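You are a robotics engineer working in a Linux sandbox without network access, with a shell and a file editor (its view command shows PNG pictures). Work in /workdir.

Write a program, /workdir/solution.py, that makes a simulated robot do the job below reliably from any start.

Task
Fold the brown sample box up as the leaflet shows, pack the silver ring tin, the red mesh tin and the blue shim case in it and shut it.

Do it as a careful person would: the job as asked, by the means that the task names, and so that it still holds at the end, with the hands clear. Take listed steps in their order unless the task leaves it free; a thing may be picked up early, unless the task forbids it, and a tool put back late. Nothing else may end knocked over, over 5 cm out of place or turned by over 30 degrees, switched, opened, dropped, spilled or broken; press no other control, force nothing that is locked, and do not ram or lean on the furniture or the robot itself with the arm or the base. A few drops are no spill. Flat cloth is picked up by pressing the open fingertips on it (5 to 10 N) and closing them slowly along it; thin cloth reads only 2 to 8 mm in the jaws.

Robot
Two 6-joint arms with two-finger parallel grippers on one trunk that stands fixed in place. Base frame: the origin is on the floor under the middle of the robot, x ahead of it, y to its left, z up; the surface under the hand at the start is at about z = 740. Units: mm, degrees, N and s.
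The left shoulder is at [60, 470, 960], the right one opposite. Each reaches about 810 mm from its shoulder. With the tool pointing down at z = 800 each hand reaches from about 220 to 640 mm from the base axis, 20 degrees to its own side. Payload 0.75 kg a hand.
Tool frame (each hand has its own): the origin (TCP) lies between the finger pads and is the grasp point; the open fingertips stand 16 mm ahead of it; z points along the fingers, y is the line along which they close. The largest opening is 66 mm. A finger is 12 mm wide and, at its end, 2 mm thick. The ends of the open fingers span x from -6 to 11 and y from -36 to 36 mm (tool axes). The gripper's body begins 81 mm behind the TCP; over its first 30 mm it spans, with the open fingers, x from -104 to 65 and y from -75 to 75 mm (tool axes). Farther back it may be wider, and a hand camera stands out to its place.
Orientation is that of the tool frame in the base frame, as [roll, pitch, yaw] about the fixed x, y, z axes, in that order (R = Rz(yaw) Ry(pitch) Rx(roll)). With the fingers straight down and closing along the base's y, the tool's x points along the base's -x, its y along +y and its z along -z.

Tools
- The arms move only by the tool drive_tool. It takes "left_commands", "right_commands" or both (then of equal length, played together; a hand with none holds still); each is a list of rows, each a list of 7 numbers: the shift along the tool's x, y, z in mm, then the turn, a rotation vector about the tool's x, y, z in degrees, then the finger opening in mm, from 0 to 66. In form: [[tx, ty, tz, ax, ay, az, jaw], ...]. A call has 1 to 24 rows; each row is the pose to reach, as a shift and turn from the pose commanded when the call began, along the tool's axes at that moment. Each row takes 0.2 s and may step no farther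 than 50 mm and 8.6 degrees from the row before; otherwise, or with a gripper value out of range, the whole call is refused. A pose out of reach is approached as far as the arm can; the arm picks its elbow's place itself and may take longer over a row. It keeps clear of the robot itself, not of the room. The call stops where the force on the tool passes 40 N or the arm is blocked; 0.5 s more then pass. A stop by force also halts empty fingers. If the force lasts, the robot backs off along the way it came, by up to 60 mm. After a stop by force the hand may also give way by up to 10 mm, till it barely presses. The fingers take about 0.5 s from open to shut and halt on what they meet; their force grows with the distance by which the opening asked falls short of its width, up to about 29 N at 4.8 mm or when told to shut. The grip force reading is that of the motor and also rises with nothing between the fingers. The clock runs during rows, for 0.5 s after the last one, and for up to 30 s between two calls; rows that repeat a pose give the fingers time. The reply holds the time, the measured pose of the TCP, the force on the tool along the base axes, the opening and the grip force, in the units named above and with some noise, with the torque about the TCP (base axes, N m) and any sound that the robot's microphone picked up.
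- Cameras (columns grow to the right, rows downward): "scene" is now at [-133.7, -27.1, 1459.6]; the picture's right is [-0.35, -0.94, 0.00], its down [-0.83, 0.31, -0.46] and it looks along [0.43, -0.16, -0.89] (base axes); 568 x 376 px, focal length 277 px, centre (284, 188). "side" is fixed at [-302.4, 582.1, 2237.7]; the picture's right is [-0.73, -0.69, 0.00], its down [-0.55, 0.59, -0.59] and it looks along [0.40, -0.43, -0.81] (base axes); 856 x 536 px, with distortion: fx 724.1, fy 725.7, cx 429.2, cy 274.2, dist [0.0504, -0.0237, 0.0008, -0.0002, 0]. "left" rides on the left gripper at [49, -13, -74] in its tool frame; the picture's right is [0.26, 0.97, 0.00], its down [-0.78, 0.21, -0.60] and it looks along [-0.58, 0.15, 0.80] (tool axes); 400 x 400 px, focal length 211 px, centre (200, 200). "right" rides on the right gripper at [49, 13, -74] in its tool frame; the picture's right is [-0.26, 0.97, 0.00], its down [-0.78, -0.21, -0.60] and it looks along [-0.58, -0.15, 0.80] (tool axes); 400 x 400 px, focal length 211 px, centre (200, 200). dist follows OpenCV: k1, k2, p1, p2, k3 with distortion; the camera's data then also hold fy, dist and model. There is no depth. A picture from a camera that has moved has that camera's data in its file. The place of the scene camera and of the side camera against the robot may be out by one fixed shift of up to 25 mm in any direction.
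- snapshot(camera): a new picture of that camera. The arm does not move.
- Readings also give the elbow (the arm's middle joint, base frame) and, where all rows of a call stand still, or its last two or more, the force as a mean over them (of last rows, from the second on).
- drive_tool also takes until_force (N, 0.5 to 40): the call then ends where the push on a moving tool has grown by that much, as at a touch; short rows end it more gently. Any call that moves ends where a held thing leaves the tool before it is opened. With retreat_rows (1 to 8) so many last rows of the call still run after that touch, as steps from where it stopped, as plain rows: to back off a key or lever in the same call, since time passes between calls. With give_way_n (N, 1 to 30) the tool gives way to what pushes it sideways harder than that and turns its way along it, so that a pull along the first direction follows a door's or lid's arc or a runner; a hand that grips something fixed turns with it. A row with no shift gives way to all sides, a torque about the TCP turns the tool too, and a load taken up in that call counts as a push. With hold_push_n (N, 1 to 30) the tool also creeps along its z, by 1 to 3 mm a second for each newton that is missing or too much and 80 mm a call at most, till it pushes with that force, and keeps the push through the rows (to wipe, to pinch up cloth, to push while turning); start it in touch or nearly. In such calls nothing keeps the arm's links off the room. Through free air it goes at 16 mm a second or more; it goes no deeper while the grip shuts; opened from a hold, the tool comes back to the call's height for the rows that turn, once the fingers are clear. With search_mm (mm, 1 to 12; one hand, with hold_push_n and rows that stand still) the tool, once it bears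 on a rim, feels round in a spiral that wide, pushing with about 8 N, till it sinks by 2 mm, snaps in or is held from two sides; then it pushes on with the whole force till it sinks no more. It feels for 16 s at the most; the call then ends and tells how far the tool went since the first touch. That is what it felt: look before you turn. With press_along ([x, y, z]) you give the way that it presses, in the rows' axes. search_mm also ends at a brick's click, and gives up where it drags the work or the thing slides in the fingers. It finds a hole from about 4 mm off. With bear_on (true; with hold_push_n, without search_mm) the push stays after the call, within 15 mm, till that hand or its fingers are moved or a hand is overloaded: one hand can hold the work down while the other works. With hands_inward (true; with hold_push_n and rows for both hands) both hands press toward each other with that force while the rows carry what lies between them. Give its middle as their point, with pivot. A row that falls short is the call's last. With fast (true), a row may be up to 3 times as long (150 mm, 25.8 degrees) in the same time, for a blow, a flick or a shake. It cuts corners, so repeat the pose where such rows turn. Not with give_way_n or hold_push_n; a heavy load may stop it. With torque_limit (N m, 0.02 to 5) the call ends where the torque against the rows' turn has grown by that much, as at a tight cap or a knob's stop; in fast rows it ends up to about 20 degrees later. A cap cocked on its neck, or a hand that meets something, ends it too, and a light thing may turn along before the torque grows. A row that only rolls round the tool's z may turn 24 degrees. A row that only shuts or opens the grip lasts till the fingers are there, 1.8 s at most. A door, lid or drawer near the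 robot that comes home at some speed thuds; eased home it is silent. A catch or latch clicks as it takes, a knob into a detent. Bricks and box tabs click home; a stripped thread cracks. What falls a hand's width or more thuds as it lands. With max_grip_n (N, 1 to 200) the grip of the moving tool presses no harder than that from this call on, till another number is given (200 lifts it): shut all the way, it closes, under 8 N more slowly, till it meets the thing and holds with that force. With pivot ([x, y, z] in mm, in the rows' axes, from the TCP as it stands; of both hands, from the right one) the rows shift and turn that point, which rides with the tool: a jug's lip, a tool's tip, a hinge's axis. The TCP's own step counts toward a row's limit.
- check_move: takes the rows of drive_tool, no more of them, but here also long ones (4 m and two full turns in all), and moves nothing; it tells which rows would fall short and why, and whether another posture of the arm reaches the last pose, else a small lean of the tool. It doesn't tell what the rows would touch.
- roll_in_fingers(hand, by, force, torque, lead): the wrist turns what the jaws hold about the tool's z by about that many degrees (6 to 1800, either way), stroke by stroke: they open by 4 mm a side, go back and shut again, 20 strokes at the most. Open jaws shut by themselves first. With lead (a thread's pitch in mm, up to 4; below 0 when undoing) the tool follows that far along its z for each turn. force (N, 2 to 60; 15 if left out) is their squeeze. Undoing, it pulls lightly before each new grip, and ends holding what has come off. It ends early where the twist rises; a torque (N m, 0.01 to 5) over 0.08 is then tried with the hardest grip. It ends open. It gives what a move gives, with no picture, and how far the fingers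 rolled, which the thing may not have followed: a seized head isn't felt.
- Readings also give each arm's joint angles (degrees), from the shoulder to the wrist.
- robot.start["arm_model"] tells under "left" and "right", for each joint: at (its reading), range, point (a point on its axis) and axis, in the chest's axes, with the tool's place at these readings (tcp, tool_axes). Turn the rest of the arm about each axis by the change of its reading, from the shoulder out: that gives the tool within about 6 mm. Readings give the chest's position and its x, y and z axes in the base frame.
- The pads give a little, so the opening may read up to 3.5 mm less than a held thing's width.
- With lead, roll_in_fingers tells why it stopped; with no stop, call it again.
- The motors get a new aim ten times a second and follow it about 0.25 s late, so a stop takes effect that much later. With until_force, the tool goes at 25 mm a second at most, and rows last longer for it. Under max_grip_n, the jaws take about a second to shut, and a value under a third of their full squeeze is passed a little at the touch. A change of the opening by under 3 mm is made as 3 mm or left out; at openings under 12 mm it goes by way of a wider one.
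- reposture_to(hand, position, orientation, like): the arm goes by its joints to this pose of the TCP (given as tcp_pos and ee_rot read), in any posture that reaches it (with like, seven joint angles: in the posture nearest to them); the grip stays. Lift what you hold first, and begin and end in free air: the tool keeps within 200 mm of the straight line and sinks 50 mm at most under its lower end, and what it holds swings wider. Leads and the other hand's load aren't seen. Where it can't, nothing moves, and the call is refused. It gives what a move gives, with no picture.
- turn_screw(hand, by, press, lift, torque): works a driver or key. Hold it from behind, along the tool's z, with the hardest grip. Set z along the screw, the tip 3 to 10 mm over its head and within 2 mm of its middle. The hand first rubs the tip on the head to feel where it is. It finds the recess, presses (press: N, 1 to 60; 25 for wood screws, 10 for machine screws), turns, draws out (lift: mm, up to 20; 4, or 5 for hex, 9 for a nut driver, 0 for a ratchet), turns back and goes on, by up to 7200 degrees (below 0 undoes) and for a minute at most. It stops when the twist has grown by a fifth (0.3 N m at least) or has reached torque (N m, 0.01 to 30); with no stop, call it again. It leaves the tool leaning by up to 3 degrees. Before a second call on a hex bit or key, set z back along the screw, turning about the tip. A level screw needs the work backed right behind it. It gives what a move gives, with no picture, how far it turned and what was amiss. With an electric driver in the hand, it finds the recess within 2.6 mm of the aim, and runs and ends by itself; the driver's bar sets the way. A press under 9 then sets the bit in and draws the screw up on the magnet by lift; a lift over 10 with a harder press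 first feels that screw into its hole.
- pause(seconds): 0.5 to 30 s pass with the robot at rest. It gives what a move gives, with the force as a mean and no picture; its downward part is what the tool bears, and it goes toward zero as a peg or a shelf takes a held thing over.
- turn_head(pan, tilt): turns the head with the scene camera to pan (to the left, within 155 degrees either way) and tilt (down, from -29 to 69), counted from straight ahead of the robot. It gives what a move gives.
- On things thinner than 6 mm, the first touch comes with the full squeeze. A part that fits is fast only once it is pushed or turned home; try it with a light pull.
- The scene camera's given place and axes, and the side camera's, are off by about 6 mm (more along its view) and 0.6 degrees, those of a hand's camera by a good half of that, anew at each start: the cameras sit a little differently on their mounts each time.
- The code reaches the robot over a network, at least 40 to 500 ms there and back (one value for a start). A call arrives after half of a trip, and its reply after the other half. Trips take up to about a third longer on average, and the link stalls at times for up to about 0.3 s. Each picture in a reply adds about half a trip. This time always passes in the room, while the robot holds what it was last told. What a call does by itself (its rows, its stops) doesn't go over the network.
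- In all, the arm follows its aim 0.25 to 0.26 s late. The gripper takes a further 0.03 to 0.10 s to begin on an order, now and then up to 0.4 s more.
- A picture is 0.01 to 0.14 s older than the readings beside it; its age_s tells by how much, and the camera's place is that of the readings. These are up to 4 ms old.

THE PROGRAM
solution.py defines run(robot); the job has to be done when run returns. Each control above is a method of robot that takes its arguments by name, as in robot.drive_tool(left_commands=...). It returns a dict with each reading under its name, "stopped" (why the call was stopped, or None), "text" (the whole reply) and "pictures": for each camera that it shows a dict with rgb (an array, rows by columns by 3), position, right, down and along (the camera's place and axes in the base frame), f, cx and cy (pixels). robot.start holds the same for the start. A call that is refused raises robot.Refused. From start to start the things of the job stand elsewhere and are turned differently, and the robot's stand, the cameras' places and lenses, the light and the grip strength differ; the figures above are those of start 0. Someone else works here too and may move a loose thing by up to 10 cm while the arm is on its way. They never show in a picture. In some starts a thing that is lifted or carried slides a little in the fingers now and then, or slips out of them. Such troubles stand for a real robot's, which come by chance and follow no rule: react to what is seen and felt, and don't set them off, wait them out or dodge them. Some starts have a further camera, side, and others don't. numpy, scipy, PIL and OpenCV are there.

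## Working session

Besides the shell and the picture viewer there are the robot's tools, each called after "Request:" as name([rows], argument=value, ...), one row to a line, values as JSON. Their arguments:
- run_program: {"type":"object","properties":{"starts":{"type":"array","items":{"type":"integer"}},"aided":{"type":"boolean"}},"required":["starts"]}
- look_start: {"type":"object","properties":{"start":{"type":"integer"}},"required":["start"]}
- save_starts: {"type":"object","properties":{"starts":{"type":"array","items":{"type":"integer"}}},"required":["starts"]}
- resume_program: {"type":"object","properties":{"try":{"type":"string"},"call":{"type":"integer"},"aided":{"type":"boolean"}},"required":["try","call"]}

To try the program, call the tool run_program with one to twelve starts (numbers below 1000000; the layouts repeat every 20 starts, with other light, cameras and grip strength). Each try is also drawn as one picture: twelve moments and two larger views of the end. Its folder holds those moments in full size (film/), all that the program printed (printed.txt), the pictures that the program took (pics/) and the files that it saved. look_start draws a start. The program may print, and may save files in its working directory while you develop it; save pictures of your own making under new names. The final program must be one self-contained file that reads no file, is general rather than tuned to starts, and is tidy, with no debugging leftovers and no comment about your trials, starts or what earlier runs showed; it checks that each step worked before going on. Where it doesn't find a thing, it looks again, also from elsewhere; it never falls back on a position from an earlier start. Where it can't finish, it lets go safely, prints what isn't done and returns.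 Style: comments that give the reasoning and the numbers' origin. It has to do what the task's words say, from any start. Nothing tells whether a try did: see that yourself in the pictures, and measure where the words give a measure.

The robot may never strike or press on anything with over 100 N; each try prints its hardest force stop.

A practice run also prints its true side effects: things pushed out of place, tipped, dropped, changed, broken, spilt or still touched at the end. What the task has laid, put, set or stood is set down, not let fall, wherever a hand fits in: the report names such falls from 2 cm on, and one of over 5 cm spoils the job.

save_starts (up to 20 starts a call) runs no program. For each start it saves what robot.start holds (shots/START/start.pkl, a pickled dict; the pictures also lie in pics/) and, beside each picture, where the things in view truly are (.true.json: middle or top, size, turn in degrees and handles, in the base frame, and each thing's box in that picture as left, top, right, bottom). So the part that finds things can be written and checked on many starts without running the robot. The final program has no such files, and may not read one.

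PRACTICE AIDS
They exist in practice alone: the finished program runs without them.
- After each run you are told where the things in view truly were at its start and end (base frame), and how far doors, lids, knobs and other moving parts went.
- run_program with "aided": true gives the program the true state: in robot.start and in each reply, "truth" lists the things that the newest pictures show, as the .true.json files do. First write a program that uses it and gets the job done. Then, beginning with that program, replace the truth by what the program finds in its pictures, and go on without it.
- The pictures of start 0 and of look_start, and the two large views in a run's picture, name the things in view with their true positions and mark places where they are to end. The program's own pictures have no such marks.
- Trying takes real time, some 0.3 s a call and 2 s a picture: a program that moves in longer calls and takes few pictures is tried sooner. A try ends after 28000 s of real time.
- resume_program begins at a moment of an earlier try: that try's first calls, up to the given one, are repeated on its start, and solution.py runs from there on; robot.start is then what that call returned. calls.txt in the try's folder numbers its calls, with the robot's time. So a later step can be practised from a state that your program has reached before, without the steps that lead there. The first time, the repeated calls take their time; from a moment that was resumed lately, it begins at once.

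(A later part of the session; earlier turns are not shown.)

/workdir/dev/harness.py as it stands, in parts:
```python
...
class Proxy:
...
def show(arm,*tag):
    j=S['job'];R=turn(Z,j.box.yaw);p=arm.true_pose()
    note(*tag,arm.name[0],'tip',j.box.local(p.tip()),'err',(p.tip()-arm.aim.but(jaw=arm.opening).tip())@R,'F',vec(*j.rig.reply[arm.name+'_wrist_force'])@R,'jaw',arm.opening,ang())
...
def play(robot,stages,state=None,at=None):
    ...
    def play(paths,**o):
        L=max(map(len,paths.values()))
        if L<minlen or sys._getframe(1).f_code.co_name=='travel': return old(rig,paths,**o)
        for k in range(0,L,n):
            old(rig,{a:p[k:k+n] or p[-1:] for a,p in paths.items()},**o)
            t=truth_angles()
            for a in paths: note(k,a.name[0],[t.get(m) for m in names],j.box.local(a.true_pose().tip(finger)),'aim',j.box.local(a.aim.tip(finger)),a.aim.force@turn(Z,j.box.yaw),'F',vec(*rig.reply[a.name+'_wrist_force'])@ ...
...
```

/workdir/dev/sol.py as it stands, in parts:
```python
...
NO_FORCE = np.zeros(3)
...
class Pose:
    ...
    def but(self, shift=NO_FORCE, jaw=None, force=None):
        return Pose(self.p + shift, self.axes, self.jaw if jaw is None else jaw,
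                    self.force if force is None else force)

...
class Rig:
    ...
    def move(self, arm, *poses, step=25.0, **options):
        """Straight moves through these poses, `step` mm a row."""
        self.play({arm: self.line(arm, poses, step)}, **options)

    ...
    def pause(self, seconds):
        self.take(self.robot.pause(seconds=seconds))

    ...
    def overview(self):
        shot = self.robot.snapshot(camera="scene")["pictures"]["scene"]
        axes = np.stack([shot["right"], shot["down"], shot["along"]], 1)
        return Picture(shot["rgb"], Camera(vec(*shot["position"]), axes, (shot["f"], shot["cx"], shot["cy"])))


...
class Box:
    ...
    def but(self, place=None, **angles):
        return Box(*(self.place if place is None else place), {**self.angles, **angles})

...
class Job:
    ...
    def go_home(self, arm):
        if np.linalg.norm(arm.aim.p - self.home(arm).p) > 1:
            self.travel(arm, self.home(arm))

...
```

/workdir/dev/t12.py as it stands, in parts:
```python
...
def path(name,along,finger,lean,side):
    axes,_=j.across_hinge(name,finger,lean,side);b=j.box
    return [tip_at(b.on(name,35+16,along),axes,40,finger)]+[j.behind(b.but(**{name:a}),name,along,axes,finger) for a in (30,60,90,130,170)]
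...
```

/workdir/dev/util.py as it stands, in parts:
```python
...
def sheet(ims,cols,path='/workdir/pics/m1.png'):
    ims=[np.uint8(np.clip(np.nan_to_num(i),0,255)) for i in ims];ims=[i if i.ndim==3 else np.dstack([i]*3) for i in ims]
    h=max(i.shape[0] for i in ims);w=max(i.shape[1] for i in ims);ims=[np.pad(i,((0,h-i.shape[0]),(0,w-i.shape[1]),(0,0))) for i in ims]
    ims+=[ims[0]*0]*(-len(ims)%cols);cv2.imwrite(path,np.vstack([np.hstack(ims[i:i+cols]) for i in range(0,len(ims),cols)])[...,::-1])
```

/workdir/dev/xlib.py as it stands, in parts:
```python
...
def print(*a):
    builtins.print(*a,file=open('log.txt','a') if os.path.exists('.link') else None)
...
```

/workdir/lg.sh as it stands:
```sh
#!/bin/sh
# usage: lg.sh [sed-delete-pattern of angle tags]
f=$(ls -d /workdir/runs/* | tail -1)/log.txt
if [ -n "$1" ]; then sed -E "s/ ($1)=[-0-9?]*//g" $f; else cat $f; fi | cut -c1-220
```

```bash
cd /workdir && ./lg.sh 'lfe|rfe|front|inner|top'
```

```text
[398] fork (1, 42)
[400] under l tip [187.2  52.7  34.1] err [-1.2  1.3 -2.1] F [-6.6  7.2  3.3] jaw 65.9 T[299, -9, 742] 9 t0 back=14 flap=103 lbe=84 ls=89? lw=103 rbe=84 rs=89 rw=103
[401] raised l tip [ 23.   79.7 109.7] err [-4.8 -0.4 -2.8] F [ 6.7 -6.2 -2.8] jaw 65.9 T[297, -7, 743] 10 t1 back=14? flap=103 lbe=90 ls=89 lw=103 lid=9 rbe=90 rs=89 rw=103
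[403] released l tip [153.4 103.3 137.1] err [ 1.2  2.2 -4.3] F [ 6.4 -5.4 -4.3] jaw 65.9 T[296, -7, 742] 10 t0 back=46 flap=103 lbe=86 ls=89 lw=103 rbe=85 rs=89 rw=103?
[408] locate [ 0.8  0.4 -1.5] [301.5  -9.8   8.2] 0.99 141 T[298, -10, 741] 8 t0 back=44 flap=103 lbe=85 ls=89 lw=103 rbe=85 rs=89 rw=103
[408] === saved raise_back call 408 t 1258.5 T[298, -10, 741] 8 t0 back=44 flap=103 lbe=85 ls=89 lw=103 rbe=85 rs=89 rw=103
[412] ridge (20, 1)
[414] 0 l [57.5, 1.2, 103.2] [160.2  -2.2 125.1] aim [165.5   0.  131.1] [-2. -0.  0.] F [  8.3 -12.1  -1.5] 60.1
[415] 3 l [74.0, 3.6, 103.2] [109.8  -1.4 146.7] aim [117.7  -0.  153.3] [-2.2 -0.   0. ] F [  7.9 -12.2  -1.4] 60.1
[416] 6 l [90.1, 6.1, 103.2] [ 59.9  -1.2 155.4] aim [ 66.7   0.  159.7] [-2.2 -0.   0. ] F [  6.6 -11.5  -1.7] 60.1
[417] 9 l [90.6, 19.4, 103.2] [ 32.    0.9 151. ] aim [ 35.   -0.  154.8] [-2.2 -0.   0. ] F [  4.8 -10.6  -0.2] 60.2
[417] over l tip [  1.9   1.  151.3] err [-3.   1.  -3.5] F [  4.8 -10.6  -0.2] jaw 60.2 T[300, -8, 743] 8 t1 back=91 flap=103 lbe=90? ls=89 lw=103 lid=19 rbe=90 rs=89 rw=103
[418] 0 l [90.6, 20.7, 103.2] [ 29.6   1.1 151.1] aim [ 35.   -0.  154.8] [-2.2 -0.  -1. ] F [-4.6 10.3  1. ] 48.6
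[419] 3 l [90.6, 21.0, 103.2] [ 29.    1.1 151. ] aim [ 35.   -0.  154.8] [-2.2 -0.  -1. ] F [-3.8  9.7  0.5] 36.1
[420] 6 l [90.6, 21.0, 111.9] [ 29.1   0.5 151.6] aim [ 35.   -0.  154.8] [-2.2 -0.  -1. ] F [-3.8  9.7  1. ] 24.8
[421] 9 l [90.6, 21.1, 118.0] [ 29.5   0.7 150.4] aim [ 35.   -0.  154.8] [-1.5 -0.  -4. ] F [-2.6  7.2  1.8] 22.0
[421] nested l tip [ 18.5   0.8 150.5] err [-5.5  0.8 -4.3] F [-2.6  7.2  1.8] jaw 22.0 T[299, -7, 741] 8 t0 back=91 flap=118 lbe=90 ls=89? lw=103 lid=21 rbe=90 rs=89 rw=103
[421] === saved nested call 421 t 1285.1 T[299, -7, 741] 8 t0 back=91 flap=118 lbe=90 ls=89? lw=103 lid=21 rbe=90 rs=89 rw=103
[423] alone l tip [ 18.7   0.8 150.2] err [-5.3  0.8 -4.6] F [-0.4  3.8  2.9] jaw 22.0 T[299, -7, 741] 9 t0 back=91 flap=119 lbe=90 ls=89? lw=103 lid=21 rbe=90 rs=89 rw=103
[424] down l tip [-51.4   2.6  46.2] err [-2.6  2.6  0.1] F [ 1.4  0.4 10.7] jaw 22.0 T[296, -5, 741] 8 t0 back=91 flap=103 lbe=90 ls=89 lw=103 lid=90 rbe=90? rs=89 rw=103
[425] pressed l tip [-45.9   3.3  40.8] err [-8.1  3.3 -5.3] F [-0.3 -5.6 19.4] jaw 0.0 T[293, -5, 741] 8 t0 back=91 flap=104 lbe=90? ls=90 lw=103 lid=93 rbe=90 rs=90 rw=103
[427] off l tip [-38.2   1.4 102.2] err [-0.4  1.4 -3.9] F [ 0.2  1.2 -5.3] jaw 0.0 T[292, -7, 741] 9 t0 back=83 flap=103 lbe=90? ls=90 lw=103 lid=70 rbe=89 rs=90 rw=103
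[428] later l tip [-36.7  -0.3 105.7] err [ 1.1 -0.3 -0.4] F [ 0.4 -0.8 -2.9] jaw 0.0 T[292, -7, 741] 9 t0 back=83 flap=103 lbe=90? ls=90 lw=103 lid=68 rbe=89 rs=90 rw=103
[433] end l tip [ 21.7 264.1 171.8] err [-1.8  2.5 -2.2] F [ 1.2 -2.7 -1.1] jaw 65.9 T[278, -1, 741] 10 t0 back=53 flap=103 lbe=87 ls=90 lw=103 lid=57 rbe=87? rs=90 rw=103
[433] === saved shut call 433 t 1344.3 T[278, -1, 741] 10 t0 back=53 flap=103 lbe=87 ls=90 lw=103 lid=57 rbe=87? rs=90 rw=103
```

View /workdir/runs/054_start0/film.png

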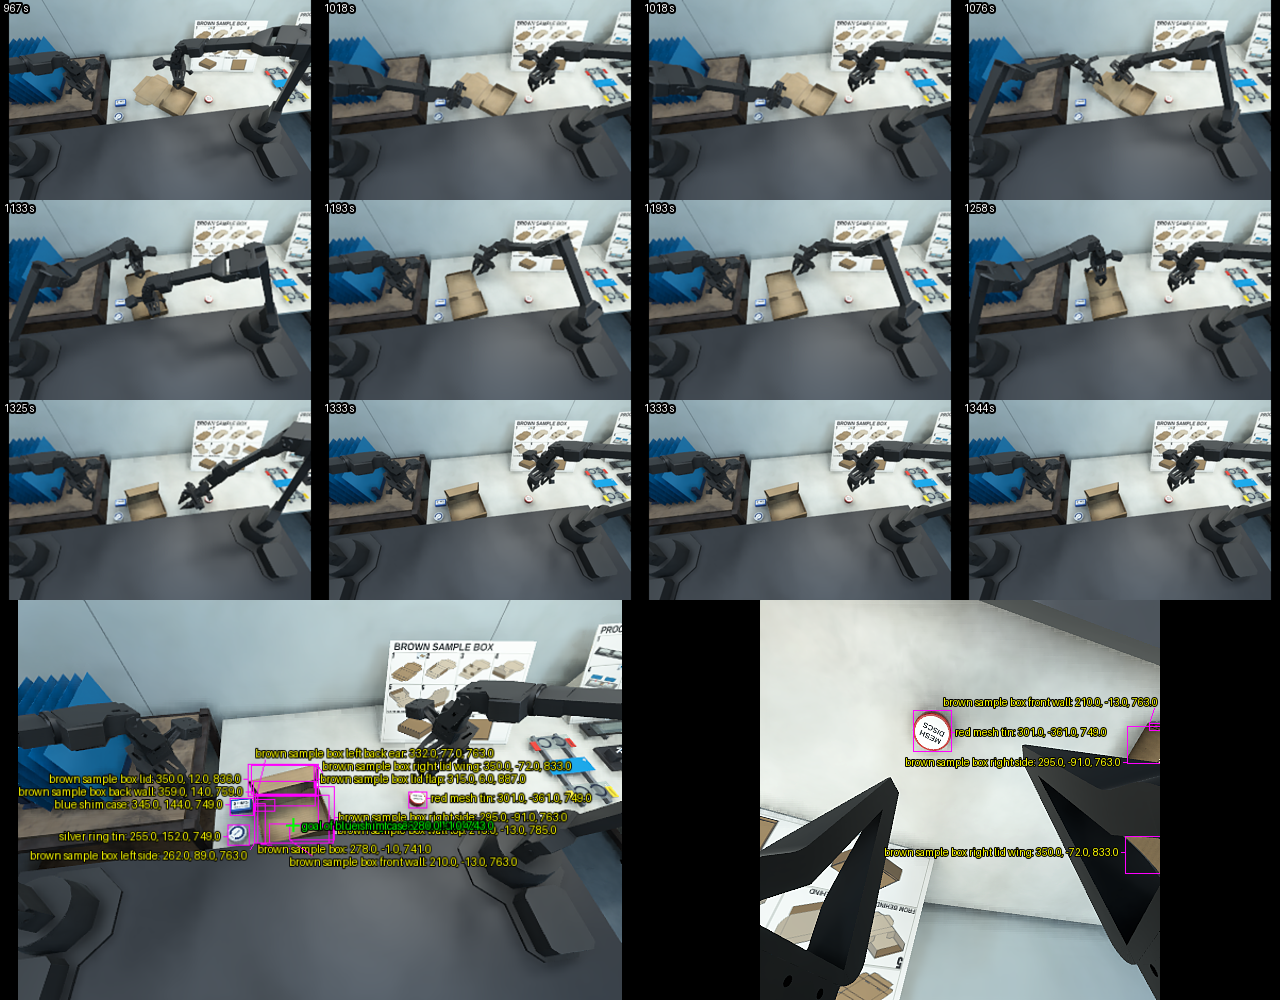

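```bash
cd /workdir && ls; ls runs; ls runs/003*/ runs/004*/ runs/005*/ | head -60; python3 - <<'E'
import pickle
s=pickle.load(open('/workdir/runs/054_start0/state_shut.pkl','rb'))
for k,t in s[2].items(): print(k,{a:b for a,b in t.items() if a not in('box','name')})
E
```

```text
build.sh
dev
geo0.py
lg.sh
mont.py
pics
runs
shots
solution.py
src
start0
002_start0
003_start14
004_start14
005_start14
006_start0
007_start13
008_start0
009_start0
010_start0
011_start0
012_start0
013_start0
013_start15
013_start6
014_start0
015_start0
016_start0
017_start0
018_start0
019_start0
020_start0
021_start0
022_start0
023_start0
024_start0
025_start0
026_start0
027_start0
028_start0
029_start0
030_start0
031_start0
032_start0
033_start0
034_start0
035_start0
036_start0
037_start0
038_start0
039_start0
040_start0
041_start0
042_start0
043_start0
044_start0
045_start0
046_start0
047_start0
048_start0
049_start0
050_start0
051_start0
052_start0
053_start0
054_start0
runs/003_start14/:
calls.txt
film
film.png
pics
printed.txt
solution.py

runs/004_start14/:
calls.txt
film
film.png
pics
printed.txt
solution.py

runs/005_start14/:
calls.txt
film
film.png
pics
printed.txt
snap003.pkl
snap005.pkl
snap007.pkl
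snap009.pkl
snap011.pkl
snap013.pkl
snap015.pkl
snap017.pkl
snap019.pkl
snap021.pkl
snap023.pkl
snap025.pkl
snap027.pkl
snap029.pkl
snap031.pkl
snap033.pkl
snap036.pkl
snap037.pkl
snap039.pkl
snap040.pkl
snap042.pkl
snap043.pkl
snap045.pkl
snap046.pkl
snap048.pkl
snap049.pkl
snap051.pkl
snap052.pkl
snap055.pkl
snap057.pkl
snap059.pkl
snap061.pkl
snap063.pkl
snap066.pkl
solution.pyTraceback (most recent call last):
  File "<stdin>", line 2, in <module>
ModuleNotFoundError: No module named 'sol'
```

```bash
cd /workdir && ls runs/003_start14/pics runs/004_start14/pics runs/002_start0/pics; python3 - <<'E'
import sys;sys.path.insert(0,'dev')
from util import *
s=pickle.load(open('/workdir/runs/054_start0/state_shut.pkl','rb'))
for k,t in s[2].items(): print(k,{a:b for a,b in t.items() if a not in('box','name')})
import glob
fs=sorted(glob.glob('runs/003_start14/pics/*.png')+glob.glob('runs/004_start14/pics/*.png'))
sheet([cv2.resize(cv2.imread(f)[...,::-1],(200,200)) for f in fs],7);print(fs)
E
```

```text
runs/002_start0/pics:
000_left.json
000_left.png
000_right.json
000_right.png
000_scene.json
000_scene.png
000_side.json
000_side.png

runs/003_start14/pics:
000_left.json
000_left.png
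000_right.json
000_right.png
000_scene.json
000_scene.png
000_side.json
000_side.png
007_scene.json
007_scene.png
008_side.json
008_side.png

runs/004_start14/pics:
000_left.json
000_left.png
000_right.json
000_right.png
000_scene.json
000_scene.png
000_side.json
000_side.png
002_left.json
002_left.png
004_right.json
004_right.png
007_right.json
007_right.png
009_right.json
009_right.png
012_right.json
012_right.png
014_right.json
014_right.png
016_right.json
016_right.png
019_right.json
019_right.png
021_right.json
021_right.png
023_right.json
023_right.png
026_right.json
026_right.png
028_right.json
028_right.png
030_right.json
030_right.png
033_right.json
033_right.png
038_left.json
038_left.png
040_left.json
040_left.png
043_left.json
043_left.png
045_left.json
045_left.png
046_scene.json
046_scene.png
047_side.json
047_side.png
049_left.json
049_left.png
050_scene.json
050_scene.png
051_side.json
051_side.png
brown sample box {'centre': [278.0, -1.0, 741.0], 'size': [183.0, 138.0, 3.0], 'yaw': -80.0, 'tilt': 0, 'foot_top_z': [740.0, 743.0]}
silver ring tin {'centre': [255.0, 152.0, 749.0], 'size': [54.0, 54.0, 18.0], 'yaw': -48.0, 'tilt': 0, 'foot_top_z': [740.0, 758.0]}
inside {'top': [280.0, -1.0, 743.0], 'size': [156.0, 101.0], 'yaw': -80.0}
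red mesh tin {'centre': [301.0, -361.0, 749.0], 'size': [46.0, 46.0, 18.0], 'yaw': -104.0, 'tilt': 0, 'foot_top_z': [740.0, 758.0]}
blue shim case {'centre': [345.0, 144.0, 749.0], 'size': [60.0, 40.0, 18.0], 'yaw': -91.0, 'tilt': 0, 'foot_top_z': [740.0, 758.0]}
left back ear {'centre': [332.0, 77.0, 763.0], 'handles': [[336.0, 60.0, 754.0]], 'moves': 'turns', 'axis': [0.0, -0.01, -1.0], 'pivot': [326.0, 101.0, 764.0], 'now': 86.6, 'shut_open': [90.0, 0.0]}
left side {'centre': [262.0, 89.0, 763.0], 'moves': 'turns', 'axis': [0.98, 0.18, 0.0], 'pivot': [262.0, 89.0, 741.0], 'now': 89.6, 'shut_open': [90.0, 0.0]}
left wing {'centre': [320.0, 92.0, 833.0], 'handles': [[307.0, 87.0, 839.0]], 'moves': 'turns', 'axis': [-0.33, -0.06, 0.94], 'pivot': [335.0, 98.0, 836.0], 'now': 102.8, 'shut_open': [90.0, 0.0]}
left front ear {'centre': [217.0, -189.0, 763.0], 'handles': [[233.0, -203.0, 755.0]], 'moves': 'turns', 'axis': [-0.01, 0.01, 1.0], 'pivot': [197.0, -171.0, 764.0], 'now': 89.5, 'shut_open': [90.0, 0.0]}
back {'centre': [359.0, 14.0, 759.0], 'moves': 'turns', 'axis': [0.18, -0.98, 0.0], 'pivot': [346.0, 12.0, 741.0], 'now': 52.8, 'shut_open': [90.0, 0.0]}
right side {'centre': [295.0, -91.0, 763.0], 'moves': 'turns', 'axis': [-0.98, -0.18, 0.0], 'pivot': [295.0, -91.0, 741.0], 'now': 89.6, 'shut_open': [90.0, 0.0]}
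right back ear {'centre': [356.0, -55.0, 763.0], 'handles': [[354.0, -37.0, 759.0]], 'moves': 'turns', 'axis': [0.0, -0.01, 1.0], 'pivot': [359.0, -79.0, 764.0], 'now': 86.6, 'shut_open': [90.0, 0.0]}
lid {'centre': [350.0, 12.0, 836.0], 'moves': 'turns', 'axis': [0.18, -0.98, 0.0], 'pivot': [372.0, 16.0, 776.0], 'now': 56.9, 'shut_open': [90.0, 0.0]}
right front ear {'centre': [403.0, -125.0, 763.0], 'handles': [[397.0, -105.0, 759.0]], 'moves': 'turns', 'axis': [0.0, 0.01, -1.0], 'pivot': [411.0, -151.0, 764.0], 'now': 89.5, 'shut_open': [90.0, 0.0]}
front {'centre': [210.0, -13.0, 763.0], 'moves': 'turns', 'axis': [-0.18, 0.98, 0.0], 'pivot': [210.0, -13.0, 741.0], 'now': 89.3, 'shut_open': [90.0, 0.0]}
top {'centre': [213.0, -13.0, 785.0], 'moves': 'turns', 'axis': [-0.18, 0.98, 0.0], 'pivot': [210.0, -13.0, 784.0], 'now': 86.1, 'shut_open': [90.0, 0.0]}
right wing {'centre': [350.0, -72.0, 833.0], 'handles': [[337.0, -72.0, 839.0]], 'moves': 'turns', 'axis': [0.33, 0.06, -0.94], 'pivot': [366.0, -73.0, 836.0], 'now': 103.0, 'shut_open': [90.0, 0.0]}
inner {'centre': [217.0, -12.0, 764.0], 'handles': [[217.0, -12.0, 751.0]], 'moves': 'turns', 'axis': [-0.18, 0.98, 0.0], 'pivot': [216.0, -12.0, 785.0], 'now': 92.9, 'shut_open': [90.0, 0.0]}
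flap {'centre': [315.0, 6.0, 887.0], 'handles': [[307.0, 4.0, 882.0]], 'moves': 'turns', 'axis': [0.18, -0.98, 0.0], 'pivot': [329.0, 8.0, 896.0], 'now': 103.1, 'shut_open': [90.0, 0.0]}
spare rack {'centre': [500.0, 580.0, 834.0], 'size': [250.0, 263.0, 68.0], 'yaw': 0.0, 'tilt': 0, 'foot_top_z': [800.0, 868.0]}
sample box leaflet {'centre': [605.0, -536.0, 873.0], 'size': [420.0, 193.0, 265.0], 'yaw': -99.0, 'tilt': 0, 'foot_top_z': [740.0, 1005.0]}
['runs/003_start14/pics/000_left.png', 'runs/003_start14/pics/000_right.png', 'runs/003_start14/pics/000_scene.png', 'runs/003_start14/pics/000_side.png', 'runs/003_start14/pics/007_scene.png', 'runs/003_start14/pics/008_side.png', 'runs/004_start14/pics/000_left.png', 'runs/004_start14/pics/000_right.png', 'runs/004_start14/pics/000_scene.png', 'runs/004_start14/pics/000_side.png', 'runs/004_start14/pics/002_left.png', 'runs/004_start14/pics/004_right.png', 'runs/004_start14/pics/007_right.png', 'runs/004_start14/pics/009_right.png', 'runs/004_start14/pics/012_right.png', 'runs/004_start14/pics/014_right.png', 'runs/004_start14/pics/016_right.png', 'runs/004_start14/pics/019_right.png', 'runs/004_start14/pics/021_right.png', 'runs/004_start14/pics/023_right.png', 'runs/004_start14/pics/026_right.png', 'runs/004_start14/pics/028_right.png', 'runs/004_start14/pics/030_right.png', 'runs/004_start14/pics/033_right.png', 'runs/004_start14/pics/038_left.png', 'runs/004_start14/pics/040_left.png', 'runs/004_start14/pics/043_left.png', 'runs/004_start14/pics/045_left.png', 'runs/004_start14/pics/046_scene.png', 'runs/004_start14/pics/047_side.png', 'runs/004_start14/pics/049_left.png', 'runs/004_start14/pics/050_scene.png', 'runs/004_start14/pics/051_side.png']
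```

View /workdir/pics/m1.png

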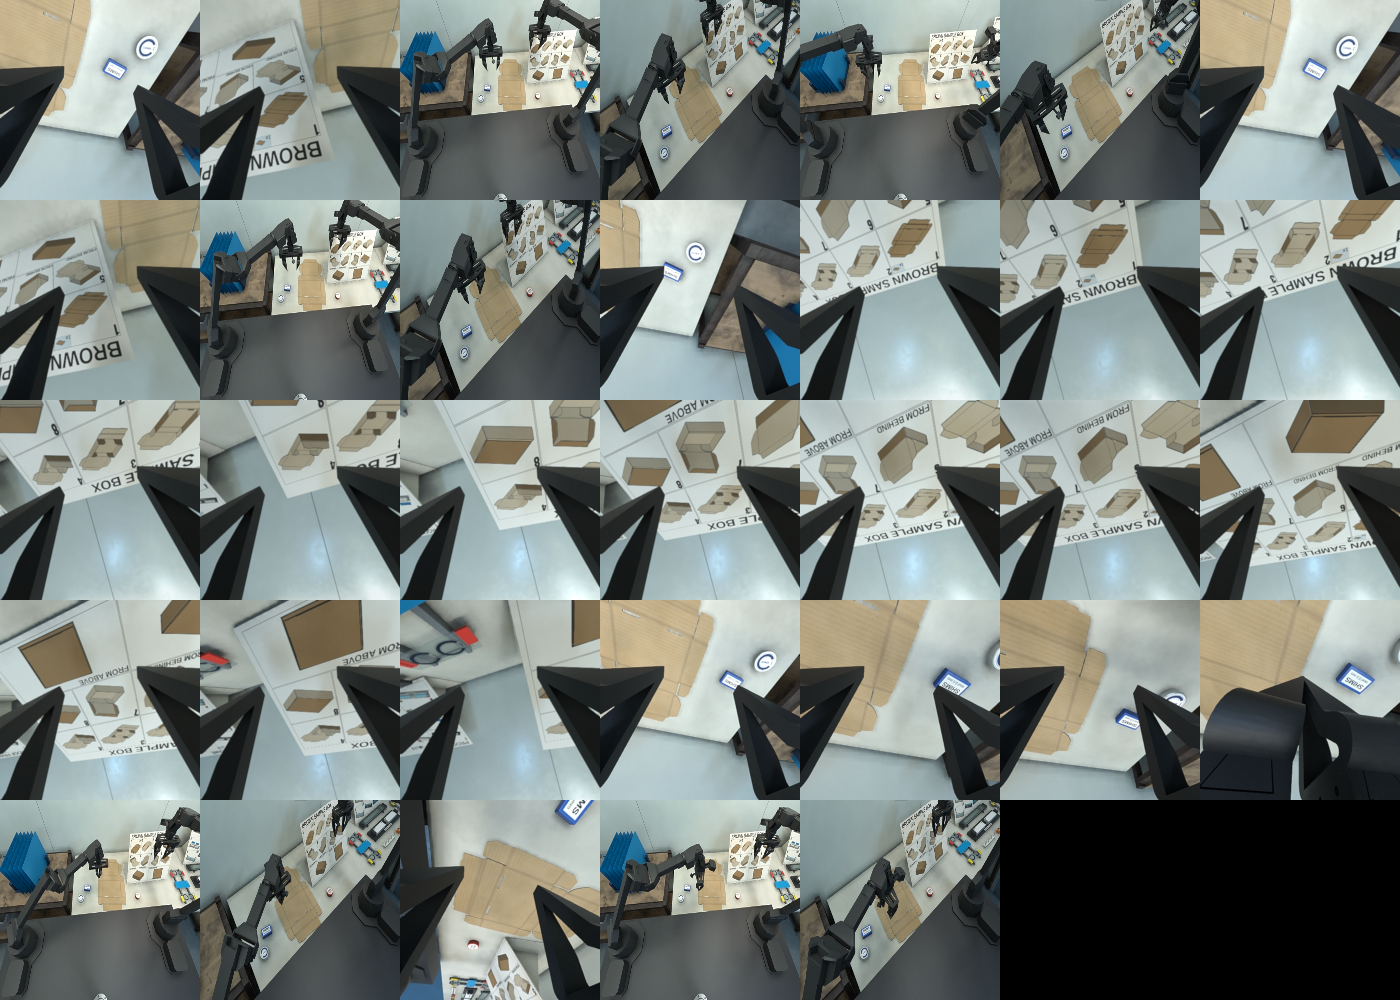

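```bash
cd /workdir
cat > solution.py <<'E'
import sys; sys.path.insert(0,'/workdir/dev')
from harness import *
def longhold(j):
    arm=j.left
    for k in range(10): j.rig.pause(30)
    show(arm,'held')
    p=arm.aim
    for f in (10,5,3,2,1,0,-1,-2):
        j.rig.move(arm,*[p.but(force=-f*Z)]*3);show(arm,'f',f)
    for h in (5,10,20,40,60,90,120):
        j.rig.move(arm,*[p.but(h*Z,force=NO_FORCE)]*3);show(arm,'h',h)
    j.go_home(j.left); j.rig.overview();show(arm,'end')
def run(robot): play(robot,[longhold],'/workdir/runs/054_start0/state_nested.pkl',at=('054_start0',425))
E
```

```text
(no output)
```

Request:
resume_program(try="runs/054_start0", call=425, aided=true)

```text
start 0: the program ran to its end; ended at 1631 s after 27 calls; force stops 0; side effects: none; picture: runs/055_start0/film.png
truly, at the start (base frame, mm): brown sample box middle [336.0, -141.0, 741.0], turned -76.0 degrees; silver ring tin middle [269.0, 116.0, 749.0], turned -93.0 degrees; brown sample box inside top [338.0, -141.0, 743.0], turned -76.0 degrees; red mesh tin middle [301.0, -361.0, 749.0], turned -104.0 degrees; blue shim case middle [430.0, 79.0, 749.0], turned -66.0 degrees; brown sample box left back ear middle [398.0, -10.0, 741.0], turned to 0.0 degrees (shut 90.0, open 0.0); brown sample box left side middle [310.0, -31.0, 741.0], turned to 0.0 degrees (shut 90.0, open 0.0); brown sample box left lid wing middle [486.0, 1.0, 741.0], turned to 0.0 degrees (shut 90.0, open 0.0); brown sample box left front ear middle [220.0, -53.0, 741.0], turned to -0.0 degrees (shut 90.0, open 0.0); brown sample box back wall middle [425.0, -120.0, 741.0], turned to -0.0 degrees (shut 90.0, open 0.0); brown sample box right side middle [363.0, -251.0, 741.0], turned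 to 0.0 degrees (shut 90.0, open 0.0); brown sample box right back ear middle [450.0, -230.0, 741.0], turned to 0.0 degrees (shut 90.0, open 0.0); brown sample box lid middle [508.0, -100.0, 741.0], turned to -0.0 degrees (shut 90.0, open 0.0); brown sample box right front ear middle [272.0, -273.0, 741.0], turned to -0.0 degrees (shut 90.0, open 0.0); brown sample box front wall middle [248.0, -162.0, 741.0], turned to -0.0 degrees (shut 90.0, open 0.0); brown sample box wall top middle [224.0, -168.0, 741.0], turned to -0.0 degrees (shut 90.0, open 0.0)
truly, at the end (base frame, mm): brown sample box middle [295.0, -8.0, 741.0], turned -81.0 degrees; silver ring tin middle [255.0, 152.0, 749.0], turned -48.0 degrees; brown sample box inside top [296.0, -8.0, 743.0], turned -81.0 degrees; red mesh tin middle [301.0, -361.0, 749.0], turned -104.0 degrees; blue shim case middle [345.0, 144.0, 749.0], turned -91.0 degrees; brown sample box right side middle [309.0, -98.0, 763.0], turned to 89.9 degrees (shut 90.0, open 0.0); brown sample box right lid wing middle [366.0, -81.0, 833.0], turned to 103.0 degrees (shut 90.0, open 0.0); brown sample box wall top middle [229.0, -18.0, 785.0], turned to 86.1 degrees (shut 90.0, open 0.0); brown sample box front wall middle [226.0, -19.0, 763.0], turned to 89.3 degrees (shut 90.0, open 0.0); brown sample box inner wall middle [233.0, -18.0, 764.0], turned to 92.9 degrees (shut 90.0, open 0.0); brown sample box right back ear middle [372.0, -64.0, 763.0], turned to 86.8 degrees (shut 90.0, open 0.0); brown sample box left lid wing middle [340.0, 84.0, 833.0], turned to 102.9 degrees (shut 90.0, open 0.0); brown sample box lid flap middle [334.0, -2.0, 887.0], turned to 103.0 degrees (shut 90.0, open 0.0); brown sample box lid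 middle [369.0, 4.0, 836.0], turned to 57.6 degrees (shut 90.0, open 0.0); brown sample box left side middle [280.0, 83.0, 763.0], turned to 89.9 degrees (shut 90.0, open 0.0); brown sample box back wall middle [376.0, 5.0, 758.0], turned to 51.5 degrees (shut 90.0, open 0.0)
truly, parts that move: brown sample box left back ear turns from 90 (shut) to 0 (open) degrees: 0 at the start, 0 to 90.1 on the way, 86.8 at the end; brown sample box left side turns from 90 (shut) to 0 (open) degrees: 0 at the start, 0 to 89.9 on the way, 89.9 at the end; brown sample box left lid wing turns from 90 (shut) to 0 (open) degrees: 0 at the start, 0 to 121 on the way, 102.9 at the end; brown sample box left front ear turns from 90 (shut) to 0 (open) degrees: -0 at the start, -0 to -0 on the way, -0 at the end; brown sample box back wall turns from 90 (shut) to 0 (open) degrees: -0 at the start, -0 to 90.6 on the way, 51.5 at the end; brown sample box right side turns from 90 (shut) to 0 (open) degrees: 0 at the start, 0 to 89.9 on the way, 89.9 at the end; brown sample box right back ear turns from 90 (shut) to 0 (open) degrees: 0 at the start, 0 to 90.1 on the way, 86.8 at the end; brown sample box lid turns from 90 (shut) to 0 (open) degrees: -0 at the start, -0.3 to 96.3 on the way, 57.6 at the end
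```

```bash
cd /workdir && ./lg.sh 'lfe|rfe|front|inner|top|ls|rs'
```

```text
[435] held l tip [-44.5   8.5  36.3] err [-6.7  8.5 -9.8] F [-0.4 -1.6 20.5] jaw 0.0 T[293, 0, 741] 8 t0 back=90 flap=122 lbe=90 lw=121 lid=96 rbe=90? rw=121
[436] f 10 l tip [-44.3   8.4  36.4] err [-6.5  8.4 -9.7] F [-2.7  5.3  9.4] jaw 0.0 T[293, 0, 741] 8 t0 back=90 flap=122 lbe=90 lw=121 lid=96 rbe=90? rw=121
[437] f 5 l tip [-42.5   6.2  37.2] err [-4.7  6.2 -8.9] F [-2.7  5.1  3.3] jaw 0.0 T[295, -2, 741] 8 t0 back=90 flap=121 lbe=90 lw=120 lid=96 rbe=90? rw=120
[438] f 3 l tip [-41.6   4.5  37.8] err [-3.8  4.5 -8.3] F [-2.5  5.4  2.8] jaw 0.0 T[296, -3, 741] 9 t0 back=89 flap=119 lbe=90 lw=117 lid=96 rbe=90? rw=117
[439] f 2 l tip [-40.9   3.4  39.3] err [-3.1  3.4 -6.8] F [-3.2  7.9  1.7] jaw 0.0 T[297, -4, 741] 9 t0 back=88 flap=114 lbe=89 lw=111 lid=96 rbe=90? rw=111
[440] f 1 l tip [-39.2   0.3  40.4] err [-1.4  0.3 -5.7] F [-0.9 -1.3  0.2] jaw 0.0 T[299, -7, 741] 9 t0 back=88 flap=110 lbe=89 lw=105 lid=96 rbe=90? rw=105
[441] f 0 l tip [-39.2   0.3  40.5] err [-1.4  0.3 -5.6] F [-1.5  2.9  0. ] jaw 0.0 T[299, -7, 741] 9 t0 back=88 flap=109 lbe=89 lw=105 lid=96 rbe=90? rw=105
[442] f -1 l tip [-38.7   0.4  40.7] err [-0.9  0.4 -5.4] F [-0.1  1.8 -0.5] jaw 0.0 T[299, -7, 741] 9 t0 back=88 flap=108 lbe=89 lw=103 lid=96 rbe=90? rw=103
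[443] f -2 l tip [-38.6  -0.   41.2] err [-0.8 -0.  -4.9] F [-0.6  1.6 -2. ] jaw 0.0 T[299, -7, 741] 9 t0 back=88 flap=106 lbe=89 lw=103 lid=96 rbe=90? rw=103
[444] h 5 l tip [-37.6  -1.4  50.2] err [ 0.2 -1.4 -0.9] F [ 0.9 -3.9 -4.4] jaw 0.0 T[299, -7, 741] 9 t0 back=87 flap=103 lbe=89? lw=103 lid=92 rbe=89 rw=103
[445] h 10 l tip [-37.9  -0.5  55. ] err [-0.1 -0.5 -1.1] F [ 0.3 -0.6 -3.9] jaw 0.0 T[299, -7, 741] 9 t0 back=87 flap=103 lbe=89? lw=103 lid=90 rbe=89 rw=103
[446] h 20 l tip [-38.5   1.1  63.2] err [-0.7  1.1 -2.9] F [-1.2  2.3 -4.8] jaw 0.0 T[299, -7, 741] 9 t0 back=86 flap=103 lbe=89 lw=103 lid=86 rbe=89? rw=103
[447] h 40 l tip [-38.    0.7  82.8] err [-0.2  0.7 -3.3] F [-0.7  1.1 -3.6] jaw 0.0 T[297, -7, 741] 9 t0 back=85 flap=103 lbe=89 lw=103 lid=77 rbe=89? rw=103
[448] h 60 l tip [-38.    0.9 102.6] err [-0.2  0.9 -3.5] F [-0.  -0.1 -3.6] jaw 0.0 T[295, -8, 741] 9 t0 back=84 flap=103 lbe=89 lw=103 lid=70 rbe=89? rw=103
[449] h 90 l tip [-37.3  -0.1 133.2] err [ 0.5 -0.1 -2.9] F [ 0.1 -0.1 -4.2] jaw 0.0 T[295, -8, 741] 9 t0 back=52 flap=103 lbe=87 lw=103 lid=58 rbe=89? rw=103
[450] h 120 l tip [-37.3   2.2 161.9] err [ 0.5  2.2 -4.2] F [-0.3  1.8 -5. ] jaw 0.0 T[295, -8, 741] 9 t0 back=52? flap=103 lbe=87 lw=103 lid=58 rbe=87 rw=103
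[452] end l tip [ 24.2 262.3 173. ] err [ 0.7  0.7 -1. ] F [ 3.7 -5.3 -0.2] jaw 65.9 T[295, -8, 741] 9 t0 back=52 flap=103 lbe=87? lw=103 lid=58 rbe=87 rw=103
[452] === saved longhold call 452 t 1630.5 T[295, -8, 741] 9 t0 back=52 flap=103 lbe=87? lw=103 lid=58 rbe=87 rw=103
```

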